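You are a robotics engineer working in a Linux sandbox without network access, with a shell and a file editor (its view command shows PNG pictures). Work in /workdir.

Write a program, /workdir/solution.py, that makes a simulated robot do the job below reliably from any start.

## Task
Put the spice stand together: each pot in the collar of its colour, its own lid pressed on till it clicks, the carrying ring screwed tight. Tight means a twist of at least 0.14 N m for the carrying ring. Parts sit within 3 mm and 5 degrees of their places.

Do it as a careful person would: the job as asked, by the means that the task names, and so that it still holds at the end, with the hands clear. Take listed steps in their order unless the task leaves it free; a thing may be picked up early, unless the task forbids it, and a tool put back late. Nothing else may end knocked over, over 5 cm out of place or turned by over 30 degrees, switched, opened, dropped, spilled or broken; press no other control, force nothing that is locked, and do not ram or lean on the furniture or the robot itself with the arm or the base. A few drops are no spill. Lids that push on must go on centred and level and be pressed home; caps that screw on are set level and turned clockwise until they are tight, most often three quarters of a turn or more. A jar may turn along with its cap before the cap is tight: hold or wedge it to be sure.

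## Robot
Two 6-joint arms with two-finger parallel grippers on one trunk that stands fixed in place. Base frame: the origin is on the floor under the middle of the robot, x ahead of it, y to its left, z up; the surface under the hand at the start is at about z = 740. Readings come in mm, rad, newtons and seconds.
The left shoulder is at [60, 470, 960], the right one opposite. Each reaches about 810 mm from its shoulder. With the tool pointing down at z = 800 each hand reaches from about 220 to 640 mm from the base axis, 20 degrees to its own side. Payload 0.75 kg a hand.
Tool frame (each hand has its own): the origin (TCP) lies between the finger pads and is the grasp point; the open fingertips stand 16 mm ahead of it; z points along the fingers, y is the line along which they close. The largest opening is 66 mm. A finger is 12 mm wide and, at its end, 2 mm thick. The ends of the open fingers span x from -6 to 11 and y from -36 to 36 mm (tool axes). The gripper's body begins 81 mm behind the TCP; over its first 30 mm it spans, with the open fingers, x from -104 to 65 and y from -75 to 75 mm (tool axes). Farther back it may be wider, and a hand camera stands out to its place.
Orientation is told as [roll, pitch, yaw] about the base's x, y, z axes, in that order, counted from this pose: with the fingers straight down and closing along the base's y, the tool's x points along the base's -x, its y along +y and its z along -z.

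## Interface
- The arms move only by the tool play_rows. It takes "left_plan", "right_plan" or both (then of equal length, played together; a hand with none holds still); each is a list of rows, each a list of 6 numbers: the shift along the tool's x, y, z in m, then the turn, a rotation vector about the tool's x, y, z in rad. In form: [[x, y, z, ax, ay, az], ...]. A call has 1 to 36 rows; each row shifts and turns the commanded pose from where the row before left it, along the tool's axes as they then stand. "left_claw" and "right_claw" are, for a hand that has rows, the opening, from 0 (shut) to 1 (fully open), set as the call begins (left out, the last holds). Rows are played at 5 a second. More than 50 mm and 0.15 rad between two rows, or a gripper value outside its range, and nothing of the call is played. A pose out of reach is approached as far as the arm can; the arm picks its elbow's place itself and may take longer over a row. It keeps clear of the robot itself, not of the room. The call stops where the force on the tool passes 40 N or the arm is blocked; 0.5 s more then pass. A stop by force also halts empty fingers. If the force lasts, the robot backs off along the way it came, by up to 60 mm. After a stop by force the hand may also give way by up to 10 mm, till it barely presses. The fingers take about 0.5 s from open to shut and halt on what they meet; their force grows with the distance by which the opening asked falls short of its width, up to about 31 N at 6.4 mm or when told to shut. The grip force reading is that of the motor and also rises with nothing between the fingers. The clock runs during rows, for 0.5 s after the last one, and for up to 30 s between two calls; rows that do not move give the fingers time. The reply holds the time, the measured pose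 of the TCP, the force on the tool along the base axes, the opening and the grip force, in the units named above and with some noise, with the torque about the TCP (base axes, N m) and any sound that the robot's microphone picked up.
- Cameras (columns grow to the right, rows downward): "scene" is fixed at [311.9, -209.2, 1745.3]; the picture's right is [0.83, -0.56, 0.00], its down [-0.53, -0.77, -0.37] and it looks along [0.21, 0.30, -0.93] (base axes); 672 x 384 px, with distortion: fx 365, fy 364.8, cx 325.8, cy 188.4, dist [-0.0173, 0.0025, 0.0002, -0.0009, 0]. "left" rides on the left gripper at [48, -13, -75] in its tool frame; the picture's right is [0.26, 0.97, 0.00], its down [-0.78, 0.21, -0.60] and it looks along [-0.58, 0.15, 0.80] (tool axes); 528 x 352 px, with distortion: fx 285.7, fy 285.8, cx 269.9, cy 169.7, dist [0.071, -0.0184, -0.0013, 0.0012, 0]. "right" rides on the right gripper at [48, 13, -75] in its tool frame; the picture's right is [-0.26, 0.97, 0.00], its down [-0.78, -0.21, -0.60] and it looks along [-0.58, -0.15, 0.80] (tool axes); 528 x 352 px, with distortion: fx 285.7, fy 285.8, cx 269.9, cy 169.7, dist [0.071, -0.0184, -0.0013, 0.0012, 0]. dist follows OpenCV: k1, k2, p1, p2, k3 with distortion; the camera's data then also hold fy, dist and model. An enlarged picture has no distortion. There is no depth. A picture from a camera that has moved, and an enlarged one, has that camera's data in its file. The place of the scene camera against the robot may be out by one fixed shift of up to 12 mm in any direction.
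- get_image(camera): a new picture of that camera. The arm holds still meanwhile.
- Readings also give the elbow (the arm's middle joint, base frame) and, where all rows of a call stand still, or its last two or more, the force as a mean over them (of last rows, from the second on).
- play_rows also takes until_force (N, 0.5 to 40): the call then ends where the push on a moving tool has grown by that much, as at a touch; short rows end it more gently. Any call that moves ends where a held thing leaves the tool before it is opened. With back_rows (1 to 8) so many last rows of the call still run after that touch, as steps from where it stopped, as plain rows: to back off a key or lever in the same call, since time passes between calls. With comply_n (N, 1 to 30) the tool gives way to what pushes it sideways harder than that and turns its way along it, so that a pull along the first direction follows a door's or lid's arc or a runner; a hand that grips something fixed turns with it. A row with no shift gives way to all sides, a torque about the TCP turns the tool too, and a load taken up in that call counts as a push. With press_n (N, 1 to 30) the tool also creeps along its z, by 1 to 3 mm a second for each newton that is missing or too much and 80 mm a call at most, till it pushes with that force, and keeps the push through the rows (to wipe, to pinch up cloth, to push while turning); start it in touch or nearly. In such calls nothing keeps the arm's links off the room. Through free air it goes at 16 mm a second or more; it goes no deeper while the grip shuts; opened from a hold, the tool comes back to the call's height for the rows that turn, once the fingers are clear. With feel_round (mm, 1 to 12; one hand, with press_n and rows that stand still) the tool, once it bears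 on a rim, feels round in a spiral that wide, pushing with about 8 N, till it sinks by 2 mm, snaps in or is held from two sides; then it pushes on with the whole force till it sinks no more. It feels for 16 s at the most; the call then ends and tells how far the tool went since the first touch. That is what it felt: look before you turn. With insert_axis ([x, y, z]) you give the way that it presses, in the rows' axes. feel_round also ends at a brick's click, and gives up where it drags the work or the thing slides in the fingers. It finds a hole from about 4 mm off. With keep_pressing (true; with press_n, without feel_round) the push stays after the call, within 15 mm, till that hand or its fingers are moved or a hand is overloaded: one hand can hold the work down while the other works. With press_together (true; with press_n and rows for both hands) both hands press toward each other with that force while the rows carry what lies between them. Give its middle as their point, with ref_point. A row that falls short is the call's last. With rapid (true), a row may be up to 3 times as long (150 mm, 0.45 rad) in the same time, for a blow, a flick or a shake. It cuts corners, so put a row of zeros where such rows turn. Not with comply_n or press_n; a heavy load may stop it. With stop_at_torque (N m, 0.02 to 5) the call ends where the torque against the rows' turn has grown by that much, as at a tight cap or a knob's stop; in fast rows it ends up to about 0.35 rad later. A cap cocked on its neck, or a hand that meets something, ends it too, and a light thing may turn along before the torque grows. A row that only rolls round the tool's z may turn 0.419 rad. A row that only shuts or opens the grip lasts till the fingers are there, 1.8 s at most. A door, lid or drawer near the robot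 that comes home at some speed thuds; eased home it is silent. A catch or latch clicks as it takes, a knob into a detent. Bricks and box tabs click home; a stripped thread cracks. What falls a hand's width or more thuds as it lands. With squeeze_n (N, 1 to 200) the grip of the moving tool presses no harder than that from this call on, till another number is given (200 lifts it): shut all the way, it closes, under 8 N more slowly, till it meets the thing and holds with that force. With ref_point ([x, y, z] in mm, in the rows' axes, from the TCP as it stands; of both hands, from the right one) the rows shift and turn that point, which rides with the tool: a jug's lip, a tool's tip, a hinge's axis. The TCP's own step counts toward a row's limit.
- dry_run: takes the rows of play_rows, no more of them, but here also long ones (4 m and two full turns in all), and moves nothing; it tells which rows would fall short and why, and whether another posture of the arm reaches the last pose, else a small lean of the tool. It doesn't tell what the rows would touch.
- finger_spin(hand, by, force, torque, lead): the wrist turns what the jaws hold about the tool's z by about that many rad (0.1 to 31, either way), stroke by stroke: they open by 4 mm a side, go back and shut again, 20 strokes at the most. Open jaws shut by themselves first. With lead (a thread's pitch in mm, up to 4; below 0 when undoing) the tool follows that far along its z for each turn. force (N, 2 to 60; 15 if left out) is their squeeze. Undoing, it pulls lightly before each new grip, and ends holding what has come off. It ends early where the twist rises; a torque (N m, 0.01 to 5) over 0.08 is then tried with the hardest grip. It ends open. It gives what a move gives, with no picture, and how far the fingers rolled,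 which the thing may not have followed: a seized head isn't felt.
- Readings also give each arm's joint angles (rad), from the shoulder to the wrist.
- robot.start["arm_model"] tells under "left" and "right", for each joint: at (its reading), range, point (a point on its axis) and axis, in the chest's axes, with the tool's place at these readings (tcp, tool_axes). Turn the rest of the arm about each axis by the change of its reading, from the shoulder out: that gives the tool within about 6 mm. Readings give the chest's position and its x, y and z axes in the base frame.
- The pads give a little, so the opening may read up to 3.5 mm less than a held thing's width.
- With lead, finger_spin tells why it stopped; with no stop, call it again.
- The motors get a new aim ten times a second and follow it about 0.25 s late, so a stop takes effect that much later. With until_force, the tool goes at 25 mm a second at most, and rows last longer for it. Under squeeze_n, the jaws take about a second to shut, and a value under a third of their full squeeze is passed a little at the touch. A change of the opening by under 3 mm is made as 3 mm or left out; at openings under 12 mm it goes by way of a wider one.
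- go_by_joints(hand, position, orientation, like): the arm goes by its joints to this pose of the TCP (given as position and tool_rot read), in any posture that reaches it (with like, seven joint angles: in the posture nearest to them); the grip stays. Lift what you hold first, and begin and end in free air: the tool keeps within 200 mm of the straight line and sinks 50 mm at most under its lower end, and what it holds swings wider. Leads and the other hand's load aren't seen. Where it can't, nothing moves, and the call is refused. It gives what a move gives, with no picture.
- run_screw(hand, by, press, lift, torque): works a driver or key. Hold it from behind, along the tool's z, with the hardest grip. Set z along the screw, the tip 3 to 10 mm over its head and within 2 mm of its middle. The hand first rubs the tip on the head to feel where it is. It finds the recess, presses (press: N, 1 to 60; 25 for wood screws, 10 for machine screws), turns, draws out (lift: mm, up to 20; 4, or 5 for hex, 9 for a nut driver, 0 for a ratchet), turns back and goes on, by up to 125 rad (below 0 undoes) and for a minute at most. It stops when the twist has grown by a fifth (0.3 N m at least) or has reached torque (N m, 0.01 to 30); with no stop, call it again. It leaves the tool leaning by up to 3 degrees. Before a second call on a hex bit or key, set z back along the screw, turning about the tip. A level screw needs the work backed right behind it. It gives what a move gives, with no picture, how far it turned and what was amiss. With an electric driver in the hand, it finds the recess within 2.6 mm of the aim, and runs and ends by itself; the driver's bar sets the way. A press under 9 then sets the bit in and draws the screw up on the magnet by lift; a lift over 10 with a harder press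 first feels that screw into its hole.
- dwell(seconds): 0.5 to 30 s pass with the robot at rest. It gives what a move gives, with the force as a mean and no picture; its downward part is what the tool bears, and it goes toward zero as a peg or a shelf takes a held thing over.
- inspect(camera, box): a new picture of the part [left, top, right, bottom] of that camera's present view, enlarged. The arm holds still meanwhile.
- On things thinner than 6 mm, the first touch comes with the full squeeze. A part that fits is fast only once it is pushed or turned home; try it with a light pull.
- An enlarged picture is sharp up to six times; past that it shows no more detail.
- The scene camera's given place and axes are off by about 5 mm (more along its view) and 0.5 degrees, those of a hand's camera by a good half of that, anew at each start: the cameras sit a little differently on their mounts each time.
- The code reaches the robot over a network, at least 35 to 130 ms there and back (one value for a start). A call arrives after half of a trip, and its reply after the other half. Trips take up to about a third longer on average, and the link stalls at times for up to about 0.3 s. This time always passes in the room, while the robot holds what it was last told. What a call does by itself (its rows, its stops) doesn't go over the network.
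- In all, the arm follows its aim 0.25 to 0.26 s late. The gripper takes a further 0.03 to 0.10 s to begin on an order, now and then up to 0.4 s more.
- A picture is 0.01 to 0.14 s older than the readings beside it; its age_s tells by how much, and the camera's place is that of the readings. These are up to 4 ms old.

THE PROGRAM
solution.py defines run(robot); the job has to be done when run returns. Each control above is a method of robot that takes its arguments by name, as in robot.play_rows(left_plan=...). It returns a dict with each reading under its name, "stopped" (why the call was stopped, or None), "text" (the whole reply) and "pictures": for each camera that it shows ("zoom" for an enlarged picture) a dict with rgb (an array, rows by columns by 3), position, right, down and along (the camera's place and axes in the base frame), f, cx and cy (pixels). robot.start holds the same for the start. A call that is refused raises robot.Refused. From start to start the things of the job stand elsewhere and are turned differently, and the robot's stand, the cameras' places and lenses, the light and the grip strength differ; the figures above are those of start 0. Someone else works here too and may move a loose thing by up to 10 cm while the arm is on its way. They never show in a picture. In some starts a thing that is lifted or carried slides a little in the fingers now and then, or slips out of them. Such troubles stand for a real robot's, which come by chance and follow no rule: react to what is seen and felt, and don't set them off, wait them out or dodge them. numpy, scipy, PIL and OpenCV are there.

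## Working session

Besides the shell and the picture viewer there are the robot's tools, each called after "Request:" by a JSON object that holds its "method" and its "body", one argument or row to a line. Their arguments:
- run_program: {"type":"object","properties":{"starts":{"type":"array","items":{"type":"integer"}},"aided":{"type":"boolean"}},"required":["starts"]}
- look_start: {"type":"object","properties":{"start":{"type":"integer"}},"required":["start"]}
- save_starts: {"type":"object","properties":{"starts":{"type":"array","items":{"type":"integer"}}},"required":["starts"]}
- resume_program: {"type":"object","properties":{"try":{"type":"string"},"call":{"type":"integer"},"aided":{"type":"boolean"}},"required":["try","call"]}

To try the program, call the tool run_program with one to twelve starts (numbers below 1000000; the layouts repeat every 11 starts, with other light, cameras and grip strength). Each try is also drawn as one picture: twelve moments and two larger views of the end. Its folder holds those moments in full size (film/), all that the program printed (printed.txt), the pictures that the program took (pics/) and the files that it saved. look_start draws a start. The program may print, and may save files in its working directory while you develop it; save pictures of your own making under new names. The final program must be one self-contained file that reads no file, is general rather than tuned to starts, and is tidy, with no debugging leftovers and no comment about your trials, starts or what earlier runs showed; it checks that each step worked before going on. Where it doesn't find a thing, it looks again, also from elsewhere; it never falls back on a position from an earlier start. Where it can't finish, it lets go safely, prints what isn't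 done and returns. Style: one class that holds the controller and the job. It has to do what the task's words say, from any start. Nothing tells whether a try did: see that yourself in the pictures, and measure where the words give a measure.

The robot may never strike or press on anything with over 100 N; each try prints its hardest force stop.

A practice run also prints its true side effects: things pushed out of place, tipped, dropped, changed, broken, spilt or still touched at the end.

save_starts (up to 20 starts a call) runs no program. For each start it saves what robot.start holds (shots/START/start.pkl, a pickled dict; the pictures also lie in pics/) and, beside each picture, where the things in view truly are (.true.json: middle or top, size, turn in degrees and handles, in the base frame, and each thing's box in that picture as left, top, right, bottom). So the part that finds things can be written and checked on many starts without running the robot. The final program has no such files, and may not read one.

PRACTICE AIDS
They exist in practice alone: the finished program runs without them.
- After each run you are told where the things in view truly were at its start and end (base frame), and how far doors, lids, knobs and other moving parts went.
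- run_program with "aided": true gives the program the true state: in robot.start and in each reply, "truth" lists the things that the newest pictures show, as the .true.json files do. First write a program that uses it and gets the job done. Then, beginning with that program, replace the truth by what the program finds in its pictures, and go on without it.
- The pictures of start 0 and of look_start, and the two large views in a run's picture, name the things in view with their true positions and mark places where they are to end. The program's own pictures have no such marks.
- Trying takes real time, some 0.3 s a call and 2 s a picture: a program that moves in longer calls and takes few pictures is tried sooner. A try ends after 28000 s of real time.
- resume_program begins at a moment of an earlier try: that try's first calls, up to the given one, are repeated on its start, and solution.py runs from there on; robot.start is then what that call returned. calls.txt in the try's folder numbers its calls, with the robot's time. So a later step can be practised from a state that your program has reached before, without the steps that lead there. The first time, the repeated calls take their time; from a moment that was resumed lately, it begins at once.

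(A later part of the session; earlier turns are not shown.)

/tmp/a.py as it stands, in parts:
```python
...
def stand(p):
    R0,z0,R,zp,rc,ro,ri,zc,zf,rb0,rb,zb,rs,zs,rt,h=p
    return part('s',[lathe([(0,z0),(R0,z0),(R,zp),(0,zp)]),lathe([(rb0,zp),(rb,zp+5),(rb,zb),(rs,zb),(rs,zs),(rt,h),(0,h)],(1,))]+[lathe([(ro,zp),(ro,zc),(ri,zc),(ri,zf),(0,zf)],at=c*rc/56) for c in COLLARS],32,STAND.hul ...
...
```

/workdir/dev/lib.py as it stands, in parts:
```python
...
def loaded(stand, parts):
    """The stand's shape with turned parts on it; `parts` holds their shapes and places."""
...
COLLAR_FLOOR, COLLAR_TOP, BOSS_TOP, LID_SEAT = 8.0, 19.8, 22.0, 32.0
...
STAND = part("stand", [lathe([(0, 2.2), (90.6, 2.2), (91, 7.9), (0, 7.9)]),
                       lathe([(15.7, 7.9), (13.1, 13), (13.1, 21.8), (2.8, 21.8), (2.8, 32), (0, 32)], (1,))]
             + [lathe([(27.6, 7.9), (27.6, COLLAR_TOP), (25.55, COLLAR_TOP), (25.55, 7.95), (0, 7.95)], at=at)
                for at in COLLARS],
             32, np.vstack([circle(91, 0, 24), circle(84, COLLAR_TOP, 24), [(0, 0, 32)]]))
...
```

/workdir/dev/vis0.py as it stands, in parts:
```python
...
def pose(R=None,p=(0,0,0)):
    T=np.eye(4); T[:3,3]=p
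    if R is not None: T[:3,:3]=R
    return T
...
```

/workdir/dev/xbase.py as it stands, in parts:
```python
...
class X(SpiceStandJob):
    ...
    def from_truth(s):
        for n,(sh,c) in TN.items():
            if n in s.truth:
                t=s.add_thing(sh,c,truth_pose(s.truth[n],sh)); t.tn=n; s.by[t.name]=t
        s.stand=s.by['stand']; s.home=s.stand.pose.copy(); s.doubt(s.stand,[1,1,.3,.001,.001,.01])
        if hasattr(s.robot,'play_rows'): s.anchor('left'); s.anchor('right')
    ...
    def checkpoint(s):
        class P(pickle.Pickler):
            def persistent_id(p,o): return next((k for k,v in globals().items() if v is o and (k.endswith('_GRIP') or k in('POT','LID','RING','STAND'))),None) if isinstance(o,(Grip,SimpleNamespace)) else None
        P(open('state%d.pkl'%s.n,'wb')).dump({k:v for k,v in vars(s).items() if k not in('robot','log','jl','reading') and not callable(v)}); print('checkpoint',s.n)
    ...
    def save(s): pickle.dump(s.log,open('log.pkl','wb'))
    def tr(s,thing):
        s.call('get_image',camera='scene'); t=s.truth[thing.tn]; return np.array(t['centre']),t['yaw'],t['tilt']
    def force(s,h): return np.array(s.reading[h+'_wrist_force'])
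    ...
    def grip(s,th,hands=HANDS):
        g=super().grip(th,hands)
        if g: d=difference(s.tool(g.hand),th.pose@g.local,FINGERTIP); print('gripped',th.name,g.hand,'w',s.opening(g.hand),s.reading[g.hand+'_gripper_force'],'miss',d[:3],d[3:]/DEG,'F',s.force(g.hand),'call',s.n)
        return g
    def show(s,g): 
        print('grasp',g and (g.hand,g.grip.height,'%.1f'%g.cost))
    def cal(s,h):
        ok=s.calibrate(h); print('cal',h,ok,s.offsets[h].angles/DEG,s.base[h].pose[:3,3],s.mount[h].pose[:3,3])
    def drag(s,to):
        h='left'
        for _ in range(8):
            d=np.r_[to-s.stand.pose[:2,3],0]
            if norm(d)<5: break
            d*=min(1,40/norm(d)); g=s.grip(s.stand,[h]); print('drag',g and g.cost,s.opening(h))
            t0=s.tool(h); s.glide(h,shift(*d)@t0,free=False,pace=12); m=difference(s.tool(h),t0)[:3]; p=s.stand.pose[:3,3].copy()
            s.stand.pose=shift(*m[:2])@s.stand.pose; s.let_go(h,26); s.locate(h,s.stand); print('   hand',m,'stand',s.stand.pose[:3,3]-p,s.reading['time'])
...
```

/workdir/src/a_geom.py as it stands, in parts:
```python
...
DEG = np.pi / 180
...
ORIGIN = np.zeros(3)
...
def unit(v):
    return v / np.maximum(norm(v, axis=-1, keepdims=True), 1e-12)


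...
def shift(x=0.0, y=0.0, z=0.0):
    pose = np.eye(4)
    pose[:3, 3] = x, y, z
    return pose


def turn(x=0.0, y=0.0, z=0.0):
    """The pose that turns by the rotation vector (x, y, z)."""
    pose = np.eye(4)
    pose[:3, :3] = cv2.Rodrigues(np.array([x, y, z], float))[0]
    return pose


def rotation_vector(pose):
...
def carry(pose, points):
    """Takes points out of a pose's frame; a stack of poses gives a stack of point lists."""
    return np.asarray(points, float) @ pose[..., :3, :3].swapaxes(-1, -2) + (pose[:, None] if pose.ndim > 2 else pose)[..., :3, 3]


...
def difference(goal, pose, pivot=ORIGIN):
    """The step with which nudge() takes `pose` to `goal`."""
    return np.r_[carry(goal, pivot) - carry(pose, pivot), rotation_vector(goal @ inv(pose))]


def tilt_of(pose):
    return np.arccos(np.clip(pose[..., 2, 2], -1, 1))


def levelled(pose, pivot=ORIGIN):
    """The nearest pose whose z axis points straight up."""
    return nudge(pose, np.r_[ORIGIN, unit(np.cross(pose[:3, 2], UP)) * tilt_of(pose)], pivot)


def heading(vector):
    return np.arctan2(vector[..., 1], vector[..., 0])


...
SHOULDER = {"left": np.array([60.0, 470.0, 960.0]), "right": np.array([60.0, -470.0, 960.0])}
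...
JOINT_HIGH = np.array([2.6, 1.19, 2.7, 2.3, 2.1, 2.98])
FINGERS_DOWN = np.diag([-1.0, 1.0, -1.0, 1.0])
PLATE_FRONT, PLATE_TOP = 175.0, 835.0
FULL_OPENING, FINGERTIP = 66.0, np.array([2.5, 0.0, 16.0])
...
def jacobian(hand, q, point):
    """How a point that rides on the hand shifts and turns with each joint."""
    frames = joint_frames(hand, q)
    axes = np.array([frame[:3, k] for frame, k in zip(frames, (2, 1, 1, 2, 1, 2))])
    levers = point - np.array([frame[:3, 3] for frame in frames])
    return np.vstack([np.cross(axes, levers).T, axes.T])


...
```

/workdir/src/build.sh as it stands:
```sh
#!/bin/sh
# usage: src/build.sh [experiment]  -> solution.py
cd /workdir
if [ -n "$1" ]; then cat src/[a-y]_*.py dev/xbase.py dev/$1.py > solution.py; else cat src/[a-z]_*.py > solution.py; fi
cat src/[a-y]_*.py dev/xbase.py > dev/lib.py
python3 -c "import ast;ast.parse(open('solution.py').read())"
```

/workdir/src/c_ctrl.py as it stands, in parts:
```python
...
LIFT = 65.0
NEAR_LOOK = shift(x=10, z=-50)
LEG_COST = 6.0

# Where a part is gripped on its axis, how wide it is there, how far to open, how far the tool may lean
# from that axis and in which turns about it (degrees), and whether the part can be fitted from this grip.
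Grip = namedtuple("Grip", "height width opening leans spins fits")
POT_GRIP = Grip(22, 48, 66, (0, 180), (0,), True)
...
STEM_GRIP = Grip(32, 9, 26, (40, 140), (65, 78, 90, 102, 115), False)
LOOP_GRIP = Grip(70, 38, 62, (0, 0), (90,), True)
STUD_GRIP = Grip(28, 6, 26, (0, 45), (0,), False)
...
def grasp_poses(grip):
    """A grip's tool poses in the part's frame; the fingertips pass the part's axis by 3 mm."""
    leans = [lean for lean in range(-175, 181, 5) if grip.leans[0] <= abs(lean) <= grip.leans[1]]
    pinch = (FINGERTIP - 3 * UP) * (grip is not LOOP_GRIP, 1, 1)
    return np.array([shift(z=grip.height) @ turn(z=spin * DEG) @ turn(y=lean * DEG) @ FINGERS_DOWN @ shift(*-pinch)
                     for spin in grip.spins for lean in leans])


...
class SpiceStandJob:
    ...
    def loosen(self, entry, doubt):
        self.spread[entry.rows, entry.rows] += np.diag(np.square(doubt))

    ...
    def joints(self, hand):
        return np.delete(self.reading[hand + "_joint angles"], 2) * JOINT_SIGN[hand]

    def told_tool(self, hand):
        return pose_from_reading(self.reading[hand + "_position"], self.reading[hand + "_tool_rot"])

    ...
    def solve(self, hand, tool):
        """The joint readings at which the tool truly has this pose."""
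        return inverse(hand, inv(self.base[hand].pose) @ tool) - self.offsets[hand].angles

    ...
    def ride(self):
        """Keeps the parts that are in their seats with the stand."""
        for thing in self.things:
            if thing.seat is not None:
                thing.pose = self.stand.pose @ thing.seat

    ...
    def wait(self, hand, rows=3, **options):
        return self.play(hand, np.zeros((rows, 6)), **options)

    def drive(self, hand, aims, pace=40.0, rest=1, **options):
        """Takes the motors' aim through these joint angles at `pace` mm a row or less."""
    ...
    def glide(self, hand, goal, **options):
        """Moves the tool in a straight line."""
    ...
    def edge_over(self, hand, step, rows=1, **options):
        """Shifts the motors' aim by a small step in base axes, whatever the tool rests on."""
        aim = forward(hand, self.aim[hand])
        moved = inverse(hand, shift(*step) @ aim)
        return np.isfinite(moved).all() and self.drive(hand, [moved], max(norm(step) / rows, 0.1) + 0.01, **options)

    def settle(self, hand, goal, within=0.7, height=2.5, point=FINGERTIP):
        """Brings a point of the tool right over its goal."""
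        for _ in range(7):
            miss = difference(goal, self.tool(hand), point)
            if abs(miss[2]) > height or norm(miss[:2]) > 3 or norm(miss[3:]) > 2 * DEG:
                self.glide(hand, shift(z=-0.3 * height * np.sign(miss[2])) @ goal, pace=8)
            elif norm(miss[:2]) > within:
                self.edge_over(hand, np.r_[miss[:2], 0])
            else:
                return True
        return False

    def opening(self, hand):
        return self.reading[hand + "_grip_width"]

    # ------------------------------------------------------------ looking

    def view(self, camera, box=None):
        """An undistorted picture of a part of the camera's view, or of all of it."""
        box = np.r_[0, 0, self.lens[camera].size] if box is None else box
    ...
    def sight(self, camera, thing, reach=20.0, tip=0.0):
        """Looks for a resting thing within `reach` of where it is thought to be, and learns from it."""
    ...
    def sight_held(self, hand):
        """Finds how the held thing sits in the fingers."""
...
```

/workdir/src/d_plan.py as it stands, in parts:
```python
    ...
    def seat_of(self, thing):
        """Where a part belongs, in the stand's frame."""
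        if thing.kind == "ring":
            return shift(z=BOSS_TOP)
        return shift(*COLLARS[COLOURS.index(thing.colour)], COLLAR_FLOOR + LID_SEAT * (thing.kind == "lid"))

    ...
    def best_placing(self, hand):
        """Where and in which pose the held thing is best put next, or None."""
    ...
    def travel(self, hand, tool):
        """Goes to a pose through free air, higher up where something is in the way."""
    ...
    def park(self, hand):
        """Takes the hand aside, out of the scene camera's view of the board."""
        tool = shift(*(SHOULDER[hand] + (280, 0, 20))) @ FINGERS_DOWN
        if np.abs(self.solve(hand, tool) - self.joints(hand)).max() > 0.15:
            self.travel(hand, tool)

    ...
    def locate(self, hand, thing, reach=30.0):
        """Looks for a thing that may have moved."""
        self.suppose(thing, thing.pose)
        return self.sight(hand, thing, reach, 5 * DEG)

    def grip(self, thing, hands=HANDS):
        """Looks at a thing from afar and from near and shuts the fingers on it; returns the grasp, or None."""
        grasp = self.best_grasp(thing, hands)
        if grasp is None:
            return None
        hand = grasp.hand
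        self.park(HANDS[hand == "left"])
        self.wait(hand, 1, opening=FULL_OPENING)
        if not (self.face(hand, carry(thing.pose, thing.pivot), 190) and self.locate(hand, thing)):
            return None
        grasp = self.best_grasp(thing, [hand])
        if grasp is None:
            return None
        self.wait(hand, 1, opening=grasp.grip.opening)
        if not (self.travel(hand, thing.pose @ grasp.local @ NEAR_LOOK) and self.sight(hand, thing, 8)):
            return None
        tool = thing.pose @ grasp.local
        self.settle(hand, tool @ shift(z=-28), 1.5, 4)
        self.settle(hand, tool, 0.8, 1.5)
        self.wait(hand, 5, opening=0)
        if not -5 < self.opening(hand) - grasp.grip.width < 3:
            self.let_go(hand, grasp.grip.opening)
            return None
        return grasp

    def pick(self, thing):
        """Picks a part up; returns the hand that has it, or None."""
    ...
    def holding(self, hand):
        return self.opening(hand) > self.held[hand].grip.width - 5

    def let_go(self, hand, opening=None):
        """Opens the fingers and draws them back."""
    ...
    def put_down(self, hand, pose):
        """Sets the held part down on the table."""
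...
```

Request:
{"method": "resume_program", "body": {
  "try": "025_start10",
  "call": 90,
  "aided": true
}}

```text
start 10: the program ran to its end; ended at 346 s after 200 calls; force stops 0; side effects: sp handle is still touched; picture: runs/028_start10/film.png
truly, at the start (base frame, mm): round spice stand middle [539.0, 115.0, 766.0], turned -94.0 degrees; red spice pot middle [685.0, 129.0, 769.0], turned -101.0 degrees; green spice pot middle [639.0, 295.0, 769.0], turned 63.0 degrees; blue spice pot middle [594.0, -108.0, 769.0], turned -92.0 degrees; white spice pot middle [540.0, 461.0, 769.0], turned 80.0 degrees; red pot lid middle [422.0, 401.0, 764.0], turned 105.0 degrees; green pot lid middle [486.0, -50.0, 764.0], turned -23.0 degrees; blue pot lid middle [472.0, 294.0, 764.0], turned -25.0 degrees; white pot lid middle [443.0, -219.0, 764.0], turned -134.0 degrees; carrying ring middle [654.0, -149.0, 759.0], turned -24.0 degrees; grey felt board middle [549.0, 139.0, 750.0], turned -92.0 degrees
truly, at the end (base frame, mm): round spice stand middle [515.0, 133.0, 766.0], turned -114.0 degrees; red spice pot middle [686.0, 129.0, 769.0], turned -101.0 degrees; green spice pot middle [639.0, 295.0, 769.0], turned 63.0 degrees; blue spice pot middle [594.0, -109.0, 769.0], turned -92.0 degrees; white spice pot middle [541.0, 461.0, 769.0], turned 80.0 degrees; red pot lid middle [422.0, 401.0, 764.0], turned 105.0 degrees; green pot lid middle [486.0, -50.0, 764.0], turned -23.0 degrees; white pot lid middle [444.0, -219.0, 764.0], turned -134.0 degrees; carrying ring middle [515.0, 133.0, 821.0], turned 14.0 degrees; grey felt board middle [549.0, 138.0, 750.0], turned -92.0 degrees; leaflet middle [837.0, 158.0, 873.0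], turned -93.0 degrees
 4. 17.  3.] 38.1
        (array([513., 133., 831.]), 34.0, 4) (array([512., 132., 766.]), -94.0, 0)
   hover (3.5, 0) [ 4.2 -0.6 16.2] [-0.   0.1  0. ] [ 6.6 -4.3 -2.7] [2. 2. 0.] 38.1
   down [ 6.9 -3.4  8.1] [-0.8 -0.8  0.2] [ 7.1 -6.  13. ] [ 4. 19.  0.] 38.1
        (array([518., 130., 831.]), 34.0, 3) (array([512., 132., 766.]), -94.0, 0)
   hover (0, 0) [ 0.2  0.5 14. ] [ 0.1 -0.1 -0. ] [0.5 0.8 0.9] [ 7. 16. -2.] 38.1
   down [ 1.  -0.3  4.3] [-0.1 -0.3 -0. ] [ 0.4 -1.1  2.2] [12. 15. -2.] 38.1
        (array([513., 132., 827.]), 34.0, 1) (array([512., 132., 766.]), -94.0, 0)
stroke 5.71 [0.05] [-0.8 -1.  -2. ] [510.4 134.8 854.1] (array([510., 134., 824.]), 84.0, 0) (array([510., 134., 766.]), -93.0) 34.1
   !! play_rows 233.2 ['stopped in row 2 (left hand): the held thing left the tool; the commanded pose is now the measured one']
stroke 3.19 [0.03] [ 3.7 -3.2  7.2] [510.1 134.7 854.4] (array([511., 133., 823.]), -25.0, 0) (array([511., 133., 766.]), -93.0) 6.5
stroke 3.13 [0.07] [-4.4  4.2  2. ] [511.6 133.8 854.5] (array([512., 133., 823.]), 155.0, 0) (array([512., 133., 766.]), -94.0) 6.5
stroke 3.13 [0.06] [-1.  -0.6  6.3] [512.7 134.  856.3] (array([512., 133., 822.]), -23.0, 0) (array([512., 133., 766.]), -94.0) 6.2
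stroke 3.13 [0.04] [ 3.3 -2.1  9.9] [512.5 134.  854. ] (array([512., 133., 822.]), 155.0, 0) (array([512., 133., 766.]), -94.0) 6.2
   !! play_rows 314.5 ['stopped in row 16 (left hand): the torque grew by the amount asked; the commanded pose is now the measured one']
stroke 1.87 [-0.2] [-4.4  2.6  1.9] [511.7 133.2 859. ] (array([512., 133., 821.]), 47.0, 0) (array([512., 133., 766.]), -94.0) 2.8
checkpoint 223
1.708 1.677 M0.09 F14 w2.8 47.0 -94.0
1.738 1.700 M0.20 F15 w2.8 47.0 -94.0
1.768 1.728 M0.20 F6 w2.8 45.0 -94.0
1.798 1.759 M0.21 F14 w2.8 43.0 -94.0
1.828 1.785 M0.29 F9 w2.8 42.0 -94.0
1.858 1.813 M0.28 F9 w2.8 40.0 -94.0
1.888 1.843 M0.26 F8 w2.8 39.0 -94.0
1.918 1.876 M0.25 F8 w2.8 37.0 -94.0
1.948 1.904 M0.28 F8 w2.8 35.0 -94.0
1.978 1.927 M0.38 F8 w2.8 34.0 -94.0
2.008 1.941 M0.58 F7 w2.8 34.0 -94.0
2.038 1.970 M0.60 F7 w3.1 32.0 -96.0
2.068 2.002 M0.63 F7 w3.1 31.0 -97.0
2.098 2.028 M0.65 F10 w3.1 29.0 -99.0
2.128 2.059 M0.72 F10 w3.1 28.0 -100.0
2.158 2.096 M0.58 F5 w3.1 25.0 -102.0
2.188 2.122 M0.64 F12 w3.1 24.0 -104.0
2.218 2.154 M0.61 F12 w3.1 22.0 -106.0
2.248 2.171 M0.75 F11 w3.1 21.0 -107.0
2.278 2.213 M0.68 F6 w3.1 19.0 -109.0
2.308 2.224 M0.81 F13 w3.1 19.0 -109.0
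2.338 2.285 M0.49 F5 w2.8 14.0 -114.0
```

```bash
cd /workdir && head -24 runs/028_start10/printed.txt | cut -c1-190
```

```text
   hover (1.5, 0) [ 1.9  0.5 15.7] [-0.2 -0.4  0.1] [ 13.6 -10.6  -2.1] [ 9. 11. -3.] 38.1
   down [ 2.2 -0.3  8.2] [-0.3 -0.3  0.4] [-1.1 -0.3  4.4] [10. 24.  1.] 38.1
        (array([514., 132., 830.]), 34.0, 1) (array([512., 132., 766.]), -94.0, 0)
   hover (0, -1.5) [-0.9 -2.2 16.1] [-0.3  0.   0.2] [ 8.  -4.7 -3. ] [ 5. 10.  1.] 38.1
   down [-0.4 -2.6  9.3] [-0.4 -0.3  0.2] [-4.3  2.6  5.4] [13. 14. -2.] 38.1
        (array([511., 129., 831.]), 34.0, 1) (array([512., 132., 766.]), -94.0, 0)
   hover (-2.5, 0) [-2.7  0.1 15.6] [-0.  -0.1  0.1] [ 8.7 -7.  -2.4] [7. 9. 4.] 38.1
   down [-1.4  0.4  5. ] [-0.2 -0.4  0.2] [ 2.5 -0.9  1.6] [13.  3.  5.] 38.1
        (array([511., 132., 827.]), 34.0, 0) (array([512., 132., 766.]), -94.0, 0)
   hover (0, 2.5) [ 0.1  2.5 16.5] [-0.1 -0.1  0. ] [-2.9  2.   0.1] [13. 17. -2.] 38.1
   down [ 4.  -0.8  9.1] [-0.7 -0.9  0.1] [ 9. -7. 15.] [ 4. 17.  3.] 38.1
        (array([513., 133., 831.]), 34.0, 4) (array([512., 132., 766.]), -94.0, 0)
   hover (3.5, 0) [ 4.2 -0.6 16.2] [-0.   0.1  0. ] [ 6.6 -4.3 -2.7] [2. 2. 0.] 38.1
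   down [ 6.9 -3.4  8.1] [-0.8 -0.8  0.2] [ 7.1 -6.  13. ] [ 4. 19.  0.] 38.1
        (array([518., 130., 831.]), 34.0, 3) (array([512., 132., 766.]), -94.0, 0)
   hover (0, 0) [ 0.2  0.5 14. ] [ 0.1 -0.1 -0. ] [0.5 0.8 0.9] [ 7. 16. -2.] 38.1
   down [ 1.  -0.3  4.3] [-0.1 -0.3 -0. ] [ 0.4 -1.1  2.2] [12. 15. -2.] 38.1
        (array([513., 132., 827.]), 34.0, 1) (array([512., 132., 766.]), -94.0, 0)
stroke 5.71 [0.05] [-0.8 -1.  -2. ] [510.4 134.8 854.1] (array([510., 134., 824.]), 84.0, 0) (array([510., 134., 766.]), -93.0) 34.1
   !! play_rows 233.2 ['stopped in row 2 (left hand): the held thing left the tool; the commanded pose is now the measured one']
stroke 3.19 [0.03] [ 3.7 -3.2  7.2] [510.1 134.7 854.4] (array([511., 133., 823.]), -25.0, 0) (array([511., 133., 766.]), -93.0) 6.5
stroke 3.13 [0.07] [-4.4  4.2  2. ] [511.6 133.8 854.5] (array([512., 133., 823.]), 155.0, 0) (array([512., 133., 766.]), -94.0) 6.5
stroke 3.13 [0.06] [-1.  -0.6  6.3] [512.7 134.  856.3] (array([512., 133., 822.]), -23.0, 0) (array([512., 133., 766.]), -94.0) 6.2
stroke 3.13 [0.04] [ 3.3 -2.1  9.9] [512.5 134.  854. ] (array([512., 133., 822.]), 155.0, 0) (array([512., 133., 766.]), -94.0) 6.2
```

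```bash
cd /workdir
python3 - <<'E'
p='src/c_ctrl.py'; s=open(p).read()
s=s.replace("LOOP_GRIP = Grip(70, 38, 62, (0, 0), (90,), True)","LOOP_GRIP = Grip(81, 4.5, 62, (0, 0), (0,), True)")
s=s.replace('''    def settle(self''','''    def press(self, hand, newtons, **options):
        """Leans on what the tool rests on by so much more, straight down, by winding up the soft joints."""
        lever = jacobian(hand, self.joints(hand), carry(self.told_tool(hand), FINGERTIP))[2] / 1000
        return self.drive(hand, [self.aim[hand] - newtons * lever / JOINT_STIFFNESS], 4, **options)

    def settle(self''')
s=s.replace('''        return self.reading[hand + "_grip_width"]
''','''        return self.reading[hand + "_grip_width"]

    def borne(self, hand):
        """The force with which the tool is held up."""
        return self.reading[hand + "_wrist_force"][2]
''')
open(p,'w').write(s)
p='src/a_geom.py'; s=open(p).read()
s=s.replace("FINGERS_DOWN = np","JOINT_STIFFNESS = np.array([43, 265, 227, 10, 37, 10.0])\nFINGERS_DOWN = np")
open(p,'w').write(s)
p='src/d_plan.py'; s=open(p).read()
s=s.replace("if not -5 < self.opening(hand) - grasp.grip.width < 3:","if not 0.45 * grasp.grip.width < self.opening(hand) < grasp.grip.width + 3.5:")
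s=s.replace("return self.opening(hand) > self.held[hand].grip.width - 5","return self.opening(hand) > 0.45 * self.held[hand].grip.width")
open(p,'w').write(s)
E
cat > src/e_seat.py <<'E'

    # ------------------------------------------------------------ fitting the parts

    def shake_stand(self, by=2.0):
        """Allows for the stand having been nudged."""
        self.loosen(self.stand, [by, by, 0, 0, 0, by / 60])

    def enter(self, hand, pose):
        """Lowers the held part past the rim of its seat, in the turn that `pose` has; False if it won't go."""
        hold = self.held[hand]
        rim, facing = RIMS[hold.thing.kind], turn(*rotation_vector(pose))

        def above(height, aside=(0, 0)):
            seat = carry(self.stand.pose @ self.seat_of(hold.thing), ORIGIN)
            return shift(*(seat + (*aside, height))) @ facing @ inv(hold.pose)

        def look(reach):
            return self.holding(hand) and self.sight(hand, self.stand, reach) and self.sight_held(hand)

        self.shake_stand()
        if not (self.travel(hand, above(LIFT)) and look(20)):
            return False
        for aside in ((0, 0), (0, 0), (1.3, 0), (-1.3, 0), (0, 1.3), (0, -1.3)):
            self.glide(hand, above(rim + 14), pace=15, rest=2)
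            self.shake_stand(1.0)
            if not look(6):
                return False
            foot = hold.pose[:3, 3]
            self.settle(hand, above(rim + 4, aside), 0.6, 2.5, foot)
            self.note("hover", hand, above(0))
            self.glide(hand, above(rim - 5, aside), free=False, pace=4)
            for _ in range(5):
                miss = difference(above(0, aside), self.tool(hand), foot)
                self.note("down", hand, above(0))
                if -miss[2] < max(rim - 3, 4.5):
                    return self.holding(hand)
                self.edge_over(hand, np.r_[np.clip(0.7 * miss[:2], -1.5, 1.5), -1])
        return False

    def note(self, text, hand, goal):
        pass

    def seat_pot(self, hand, pose):
        if not self.enter(hand, pose):
            return False
        hold, tool = self.held[hand], self.tool(hand)
        height = carry(inv(self.stand.pose) @ tool, hold.pose[:3, 3])[2] - COLLAR_FLOOR
        self.glide(hand, shift(z=-height - 3) @ tool, free=False, pace=5)
        self.let_go(hand)
        return self.confirm(hand, hold.thing)

    def seat_lid(self, hand, pose):
        if not self.enter(hand, pose):
            return False
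        lid, unloaded, self.sounds = self.held[hand].thing, self.aim[hand], ""
        for _ in range(14):
            self.note("press", hand, pose @ inv(self.held[hand].pose))
            if "snap" in self.sounds or self.borne(hand) > 32 or not self.press(hand, 3.5):
                break
        snapped = "snap" in self.sounds
        self.drive(hand, [unloaded], 8)
        self.let_go(hand)
        return self.confirm(hand, lid) and snapped

    def seat_ring(self, hand, pose):
        wound_back = turn(z=self.solve(hand, pose @ inv(self.held[hand].pose))[5] + WRIST_TURN) @ pose
        wound_back[:3, 3] = pose[:3, 3]
        if not self.enter(hand, wound_back):
            return False
        ring = self.held[hand].thing
        tight = self.screw(hand)
        self.let_go(hand)
        return self.confirm(hand, ring) and tight

    def twist(self, hand):
        """The clockwise torque with which the wrist turns."""
        return self.reading[hand + "_moment"][2]

    def screw(self, hand):
        """Turns the ring clockwise, stroke by stroke, until it bears well over the torque that counts as tight."""
        for _ in range(12):
            self.press(hand, 10 - max(self.borne(hand), 0))
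            end = np.r_[self.aim[hand][:5], WRIST_TURN]
            if not self.drive(hand, [end], stop_at_torque=0.15) or self.twist(hand) > 0.15:
                if self.tighten(hand):
                    return True
            self.note("stroke", hand, self.tool(hand))
            if not self.regrip(hand):
                return False
        return False

    def tighten(self, hand):
        """Turns on in small steps as far as the wrist goes; True once the torque holds at rest."""
        self.press(hand, 10 - max(self.borne(hand), 0))
        while self.aim[hand][5] < WRIST_TURN + 0.1 and self.holding(hand):
            self.drive(hand, [self.aim[hand] + np.r_[np.zeros(5), 0.04 if self.twist(hand) > 0.1 else 0.08]], rest=2)
            self.note("tighten", hand, self.tool(hand))
            if self.twist(hand) > TIGHT_READING:
                self.drive(hand, [np.r_[self.aim[hand][:5], self.joints(hand)[5]]])
                return True
        return False

    def regrip(self, hand):
        """Lets go of the ring, turns the wrist back by half a turn and takes the ring's loop again."""
        self.wait(hand, 3, opening=LOOP_GRIP.opening)
        self.press(hand, -10)
        self.drive(hand, [self.aim[hand] - np.r_[np.zeros(5), np.pi]], rest=2)
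        self.shake_stand()
        self.sight(hand, self.stand, 8)
        goal = self.stand.pose @ shift(z=BOSS_TOP + 2) @ grasp_poses(LOOP_GRIP)[0]
        goal = goal @ turn(z=heading((inv(goal) @ self.tool(hand))[:, 0]))
        self.settle(hand, goal, 1.5, 3)
        self.wait(hand, 4, opening=0)
        return self.holding(hand) and self.opening(hand) < 12

    def confirm(self, hand, thing):
        """Looks whether a part sits in its place; if so, it counts as a piece of the stand from now on."""
        self.shake_stand()
        if not (self.sight(hand, self.stand, 8) and self.locate(hand, thing, 8)):
            return False
        seat = inv(self.stand.pose) @ thing.pose
        miss = seat[:3, 3] - self.seat_of(thing)[:3, 3]
        self.note("seat %s %s %.1f" % (thing.name, miss, tilt_of(seat) / DEG), hand, self.tool(hand))
        if norm(miss[:2]) > 3.5 or abs(miss[2]) > 3.5 or tilt_of(seat) > 4.5 * DEG:
            return False
        thing.seat = shift(z=-miss[2]) @ levelled(seat)
        self.stand.shape = loaded(STAND, [(other.shape, other.seat[:3, 3]) for other in self.things
                                          if other.seat is not None and other.kind != "ring"])
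        self.ride()
        return True

    def advance(self, thing):
        """Picks a part up and either fits it or puts it where it can be taken on from."""
        hand = self.pick(thing)
        placing = hand and self.best_placing(hand)
        if not placing:
            return False
        if not placing.is_seat:
            return self.put_down(hand, placing.pose)
        return {"pot": self.seat_pot, "lid": self.seat_lid, "ring": self.seat_ring}[thing.kind](hand, placing.pose)
E
python3 - <<'E'
p='src/c_ctrl.py'; s=open(p).read()
s=s.replace("LEG_COST = 6.0\n",'''LEG_COST = 6.0
RIMS = {"pot": 12.0, "lid": 6.0, "ring": 10.0}
WRIST_TURN = 2.85
TIGHT_READING = 0.33
''')
open(p,'w').write(s)
p='dev/xbase.py'; s=open(p).read()
s=s.replace("    def show(s,g): ","""    def note(s,t,h,goal):
        d=difference(s.tool(h),goal,s.held[h].pose[:3,3] if h in s.held else ORIGIN); print('  ',t,d[:3],'F',s.force(h),'Mz',s.twist(h),'w',s.opening(h),'snap' if 'snap' in s.sounds else '',s.n)
    def show(s,g): """)
open(p,'w').write(s)
E
cat > dev/x7.py <<'E'

def run(robot):
    s=X(robot); s.from_truth(); s.verbose=False
    try:
      s.park('left'); s.cal('right'); s.park('right'); s.cal('left')
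      c=s.stand.pose[:2,3]; sh=SHOULDER['left'][:2]; s.drag(sh+unit(c-sh)*562)
      for kind in ('pot','lid','ring'):
        for th in [t for t in s.things if t.kind==kind]:
          for leg in range(4):
            s.wait('left',1); s.checkpoint()
            ok=s.advance(th); print('ADV',th.name,ok,th.seat is not None,s.reading['time'],s.tr(th))
            if s.held: return
            if th.seat is not None: break
    finally: s.save()
E
src/build.sh x7
```

```text
(no output)
```

Request:
{"method": "run_program", "body": {
  "starts": [10],
  "aided": true
}}

```text
start 10: the program ran to its end; ended at 232 s after 164 calls; force stops 0; side effects: none; picture: runs/029_start10/film.png
truly, at the start (base frame, mm): round spice stand middle [539.0, 115.0, 766.0], turned -94.0 degrees; red spice pot middle [685.0, 129.0, 769.0], turned -101.0 degrees; green spice pot middle [639.0, 295.0, 769.0], turned 63.0 degrees; blue spice pot middle [594.0, -108.0, 769.0], turned -92.0 degrees; white spice pot middle [540.0, 461.0, 769.0], turned 80.0 degrees; red pot lid middle [422.0, 401.0, 764.0], turned 105.0 degrees; green pot lid middle [486.0, -50.0, 764.0], turned -23.0 degrees; blue pot lid middle [472.0, 294.0, 764.0], turned -25.0 degrees; white pot lid middle [443.0, -219.0, 764.0], turned -134.0 degrees; carrying ring middle [654.0, -149.0, 759.0], turned -24.0 degrees; grey felt board middle [549.0, 139.0, 750.0], turned -92.0 degrees
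truly, at the end (base frame, mm): round spice stand middle [512.0, 133.0, 766.0], turned -93.0 degrees; red spice pot middle [553.0, 170.0, 777.0], turned -15.0 degrees; green spice pot middle [549.0, 92.0, 777.0], turned 134.0 degrees; blue spice pot middle [585.0, -110.0, 769.0], turned -93.0 degrees; white spice pot middle [540.0, 461.0, 769.0], turned 80.0 degrees; red pot lid middle [422.0, 401.0, 764.0], turned 105.0 degrees; green pot lid middle [486.0, -50.0, 764.0], turned -23.0 degrees; blue pot lid middle [472.0, 294.0, 764.0], turned -25.0 degrees; white pot lid middle [443.0, -219.0, 764.0], turned -134.0 degrees; carrying ring middle [654.0, -149.0, 759.0], turned -24.0 degrees; grey felt board middle [549.0, 139.0, 750.0], turned -92.0 degrees; leaflet middle [837.0, 158.0, 873.0], turned -93.0 degrees
cal right True [ 0.  -0.1  0.2  0.4 -0.9 -0.9] [-1.6 -2.4 -0.2] [-0.6  3.  11.1]
cal left True [-0.3 -0.4  0.6  0.4 -1.7 -0. ] [-2.4  1.5 -0.4] [3.7 0.9 4.9]
gripped stand left w 5.3 33.1 miss [ 0.4 -0.5  2.6] [ 0.  -0.2  0. ] F [-0.4  1.6  5.5] call 33
drag 2.4009350026665057 5.3
   hand [-27.4  18.8  -0.8] stand [-27.3  18.1   0.4] 50.7
checkpoint 39
gripped red pot left w 46.8 32.7 miss [ 0.1 -0.4  0.5] [-0.2 -0.2 -0.1] F [14.7 -6.4  0.3] call 56
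   hover [ 0.1  0.5 16.5] F [-7.2  6.3  1.8] Mz 0.14 w 46.5  67
   down [ 0.5 -0.3  8.4] F [-7.5  6.9  2.1] Mz 0.03 w 46.5  68
   seat red pot [0.2 0.1 0.3] 0.1 [0. 0. 0.] F [ 2.4 -1.  -3.1] Mz -0.12 w 65.7  74
ADV red pot True True 103.2 (array([554., 170., 777.]), -15.0, 0)
checkpoint 76
gripped green pot left w 47.1 33.4 miss [ 1.5 -1.1  0.5] [0.  0.1 0.4] F [-12.7   3.6   2.1] call 86
   hover [ 0.1 -0.  17.5] F [ 13.  -11.5  -3.7] Mz 0.01 w 47.1  97
   down [0.7 1.4 9.1] F [-0.7 -0.2  2.6] Mz 0.0 w 47.1  98
   down [0.4 1.  6.9] F [-4.6  3.9  1.5] Mz 0.0 w 47.1  99
   seat green pot [ 1.7 -9.5  1.5] 16.2 [0. 0. 0.] F [-0.2 -0.7 -3.2] Mz -0.03 w 66.0  105
ADV green pot False False 150.2 (array([550.,  92., 777.]), 123.0, 0)
checkpoint 107
ADV green pot False False 157.8 (array([550.,  92., 777.]), 123.0, 0)
checkpoint 112
gripped green pot left w 46.8 33.0 miss [1.2 0.4 2.9] [-0.1 -0.4  0.3] F [-3.9  3.4  3.3] call 127
   hover [-0.3  0.1 16.3] F [ 12.7 -11.3  -3.4] Mz 0.03 w 46.8  140
   down [-0.1 -0.1  6.9] F [ 1.  -0.7  1.9] Mz 0.07 w 46.8  141
   seat green pot [-0.3 -0.1  0.7] 0.1 [0. 0. 0.] F [-0.3 -0.1 -4.4] Mz -0.06 w 65.7  147
ADV green pot True True 203.3 (array([549.,  92., 777.]), 134.0, 0)
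checkpoint 149
gripped blue pot right w 46.5 32.7 miss [-0.   0.6  1.1] [ 0.1  0.1 -0. ] F [-5.8 -6.1  3.3] call 162
   !! play_rows 231.6 ['stopped in row 8 (right hand): the held thing left the tool; the commanded pose is now the measured one']
ADV blue pot False False 231.6 (array([ 585., -110.,  769.]), -93.0, 0)
```

```bash
cd /workdir; head -90 runs/029_start10/printed.txt | grep -v checkp | cut -c1-150
```

```text
cal right True [ 0.  -0.1  0.2  0.4 -0.9 -0.9] [-1.6 -2.4 -0.2] [-0.6  3.  11.1]
cal left True [-0.3 -0.4  0.6  0.4 -1.7 -0. ] [-2.4  1.5 -0.4] [3.7 0.9 4.9]
gripped stand left w 5.3 33.1 miss [ 0.4 -0.5  2.6] [ 0.  -0.2  0. ] F [-0.4  1.6  5.5] call 33
drag 2.4009350026665057 5.3
   hand [-27.4  18.8  -0.8] stand [-27.3  18.1   0.4] 50.7
gripped red pot left w 46.8 32.7 miss [ 0.1 -0.4  0.5] [-0.2 -0.2 -0.1] F [14.7 -6.4  0.3] call 56
   hover [ 0.1  0.5 16.5] F [-7.2  6.3  1.8] Mz 0.14 w 46.5  67
   down [ 0.5 -0.3  8.4] F [-7.5  6.9  2.1] Mz 0.03 w 46.5  68
   seat red pot [0.2 0.1 0.3] 0.1 [0. 0. 0.] F [ 2.4 -1.  -3.1] Mz -0.12 w 65.7  74
ADV red pot True True 103.2 (array([554., 170., 777.]), -15.0, 0)
gripped green pot left w 47.1 33.4 miss [ 1.5 -1.1  0.5] [0.  0.1 0.4] F [-12.7   3.6   2.1] call 86
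   hover [ 0.1 -0.  17.5] F [ 13.  -11.5  -3.7] Mz 0.01 w 47.1  97
   down [0.7 1.4 9.1] F [-0.7 -0.2  2.6] Mz 0.0 w 47.1  98
   down [0.4 1.  6.9] F [-4.6  3.9  1.5] Mz 0.0 w 47.1  99
   seat green pot [ 1.7 -9.5  1.5] 16.2 [0. 0. 0.] F [-0.2 -0.7 -3.2] Mz -0.03 w 66.0  105
ADV green pot False False 150.2 (array([550.,  92., 777.]), 123.0, 0)
ADV green pot False False 157.8 (array([550.,  92., 777.]), 123.0, 0)
gripped green pot left w 46.8 33.0 miss [1.2 0.4 2.9] [-0.1 -0.4  0.3] F [-3.9  3.4  3.3] call 127
   hover [-0.3  0.1 16.3] F [ 12.7 -11.3  -3.4] Mz 0.03 w 46.8  140
   down [-0.1 -0.1  6.9] F [ 1.  -0.7  1.9] Mz 0.07 w 46.8  141
   seat green pot [-0.3 -0.1  0.7] 0.1 [0. 0. 0.] F [-0.3 -0.1 -4.4] Mz -0.06 w 65.7  147
ADV green pot True True 203.3 (array([549.,  92., 777.]), 134.0, 0)
gripped blue pot right w 46.5 32.7 miss [-0.   0.6  1.1] [ 0.1  0.1 -0. ] F [-5.8 -6.1  3.3] call 162
   !! play_rows 231.6 ['stopped in row 8 (right hand): the held thing left the tool; the commanded pose is now the measured one']
ADV blue pot False False 231.6 (array([ 585., -110.,  769.]), -93.0, 0)
```

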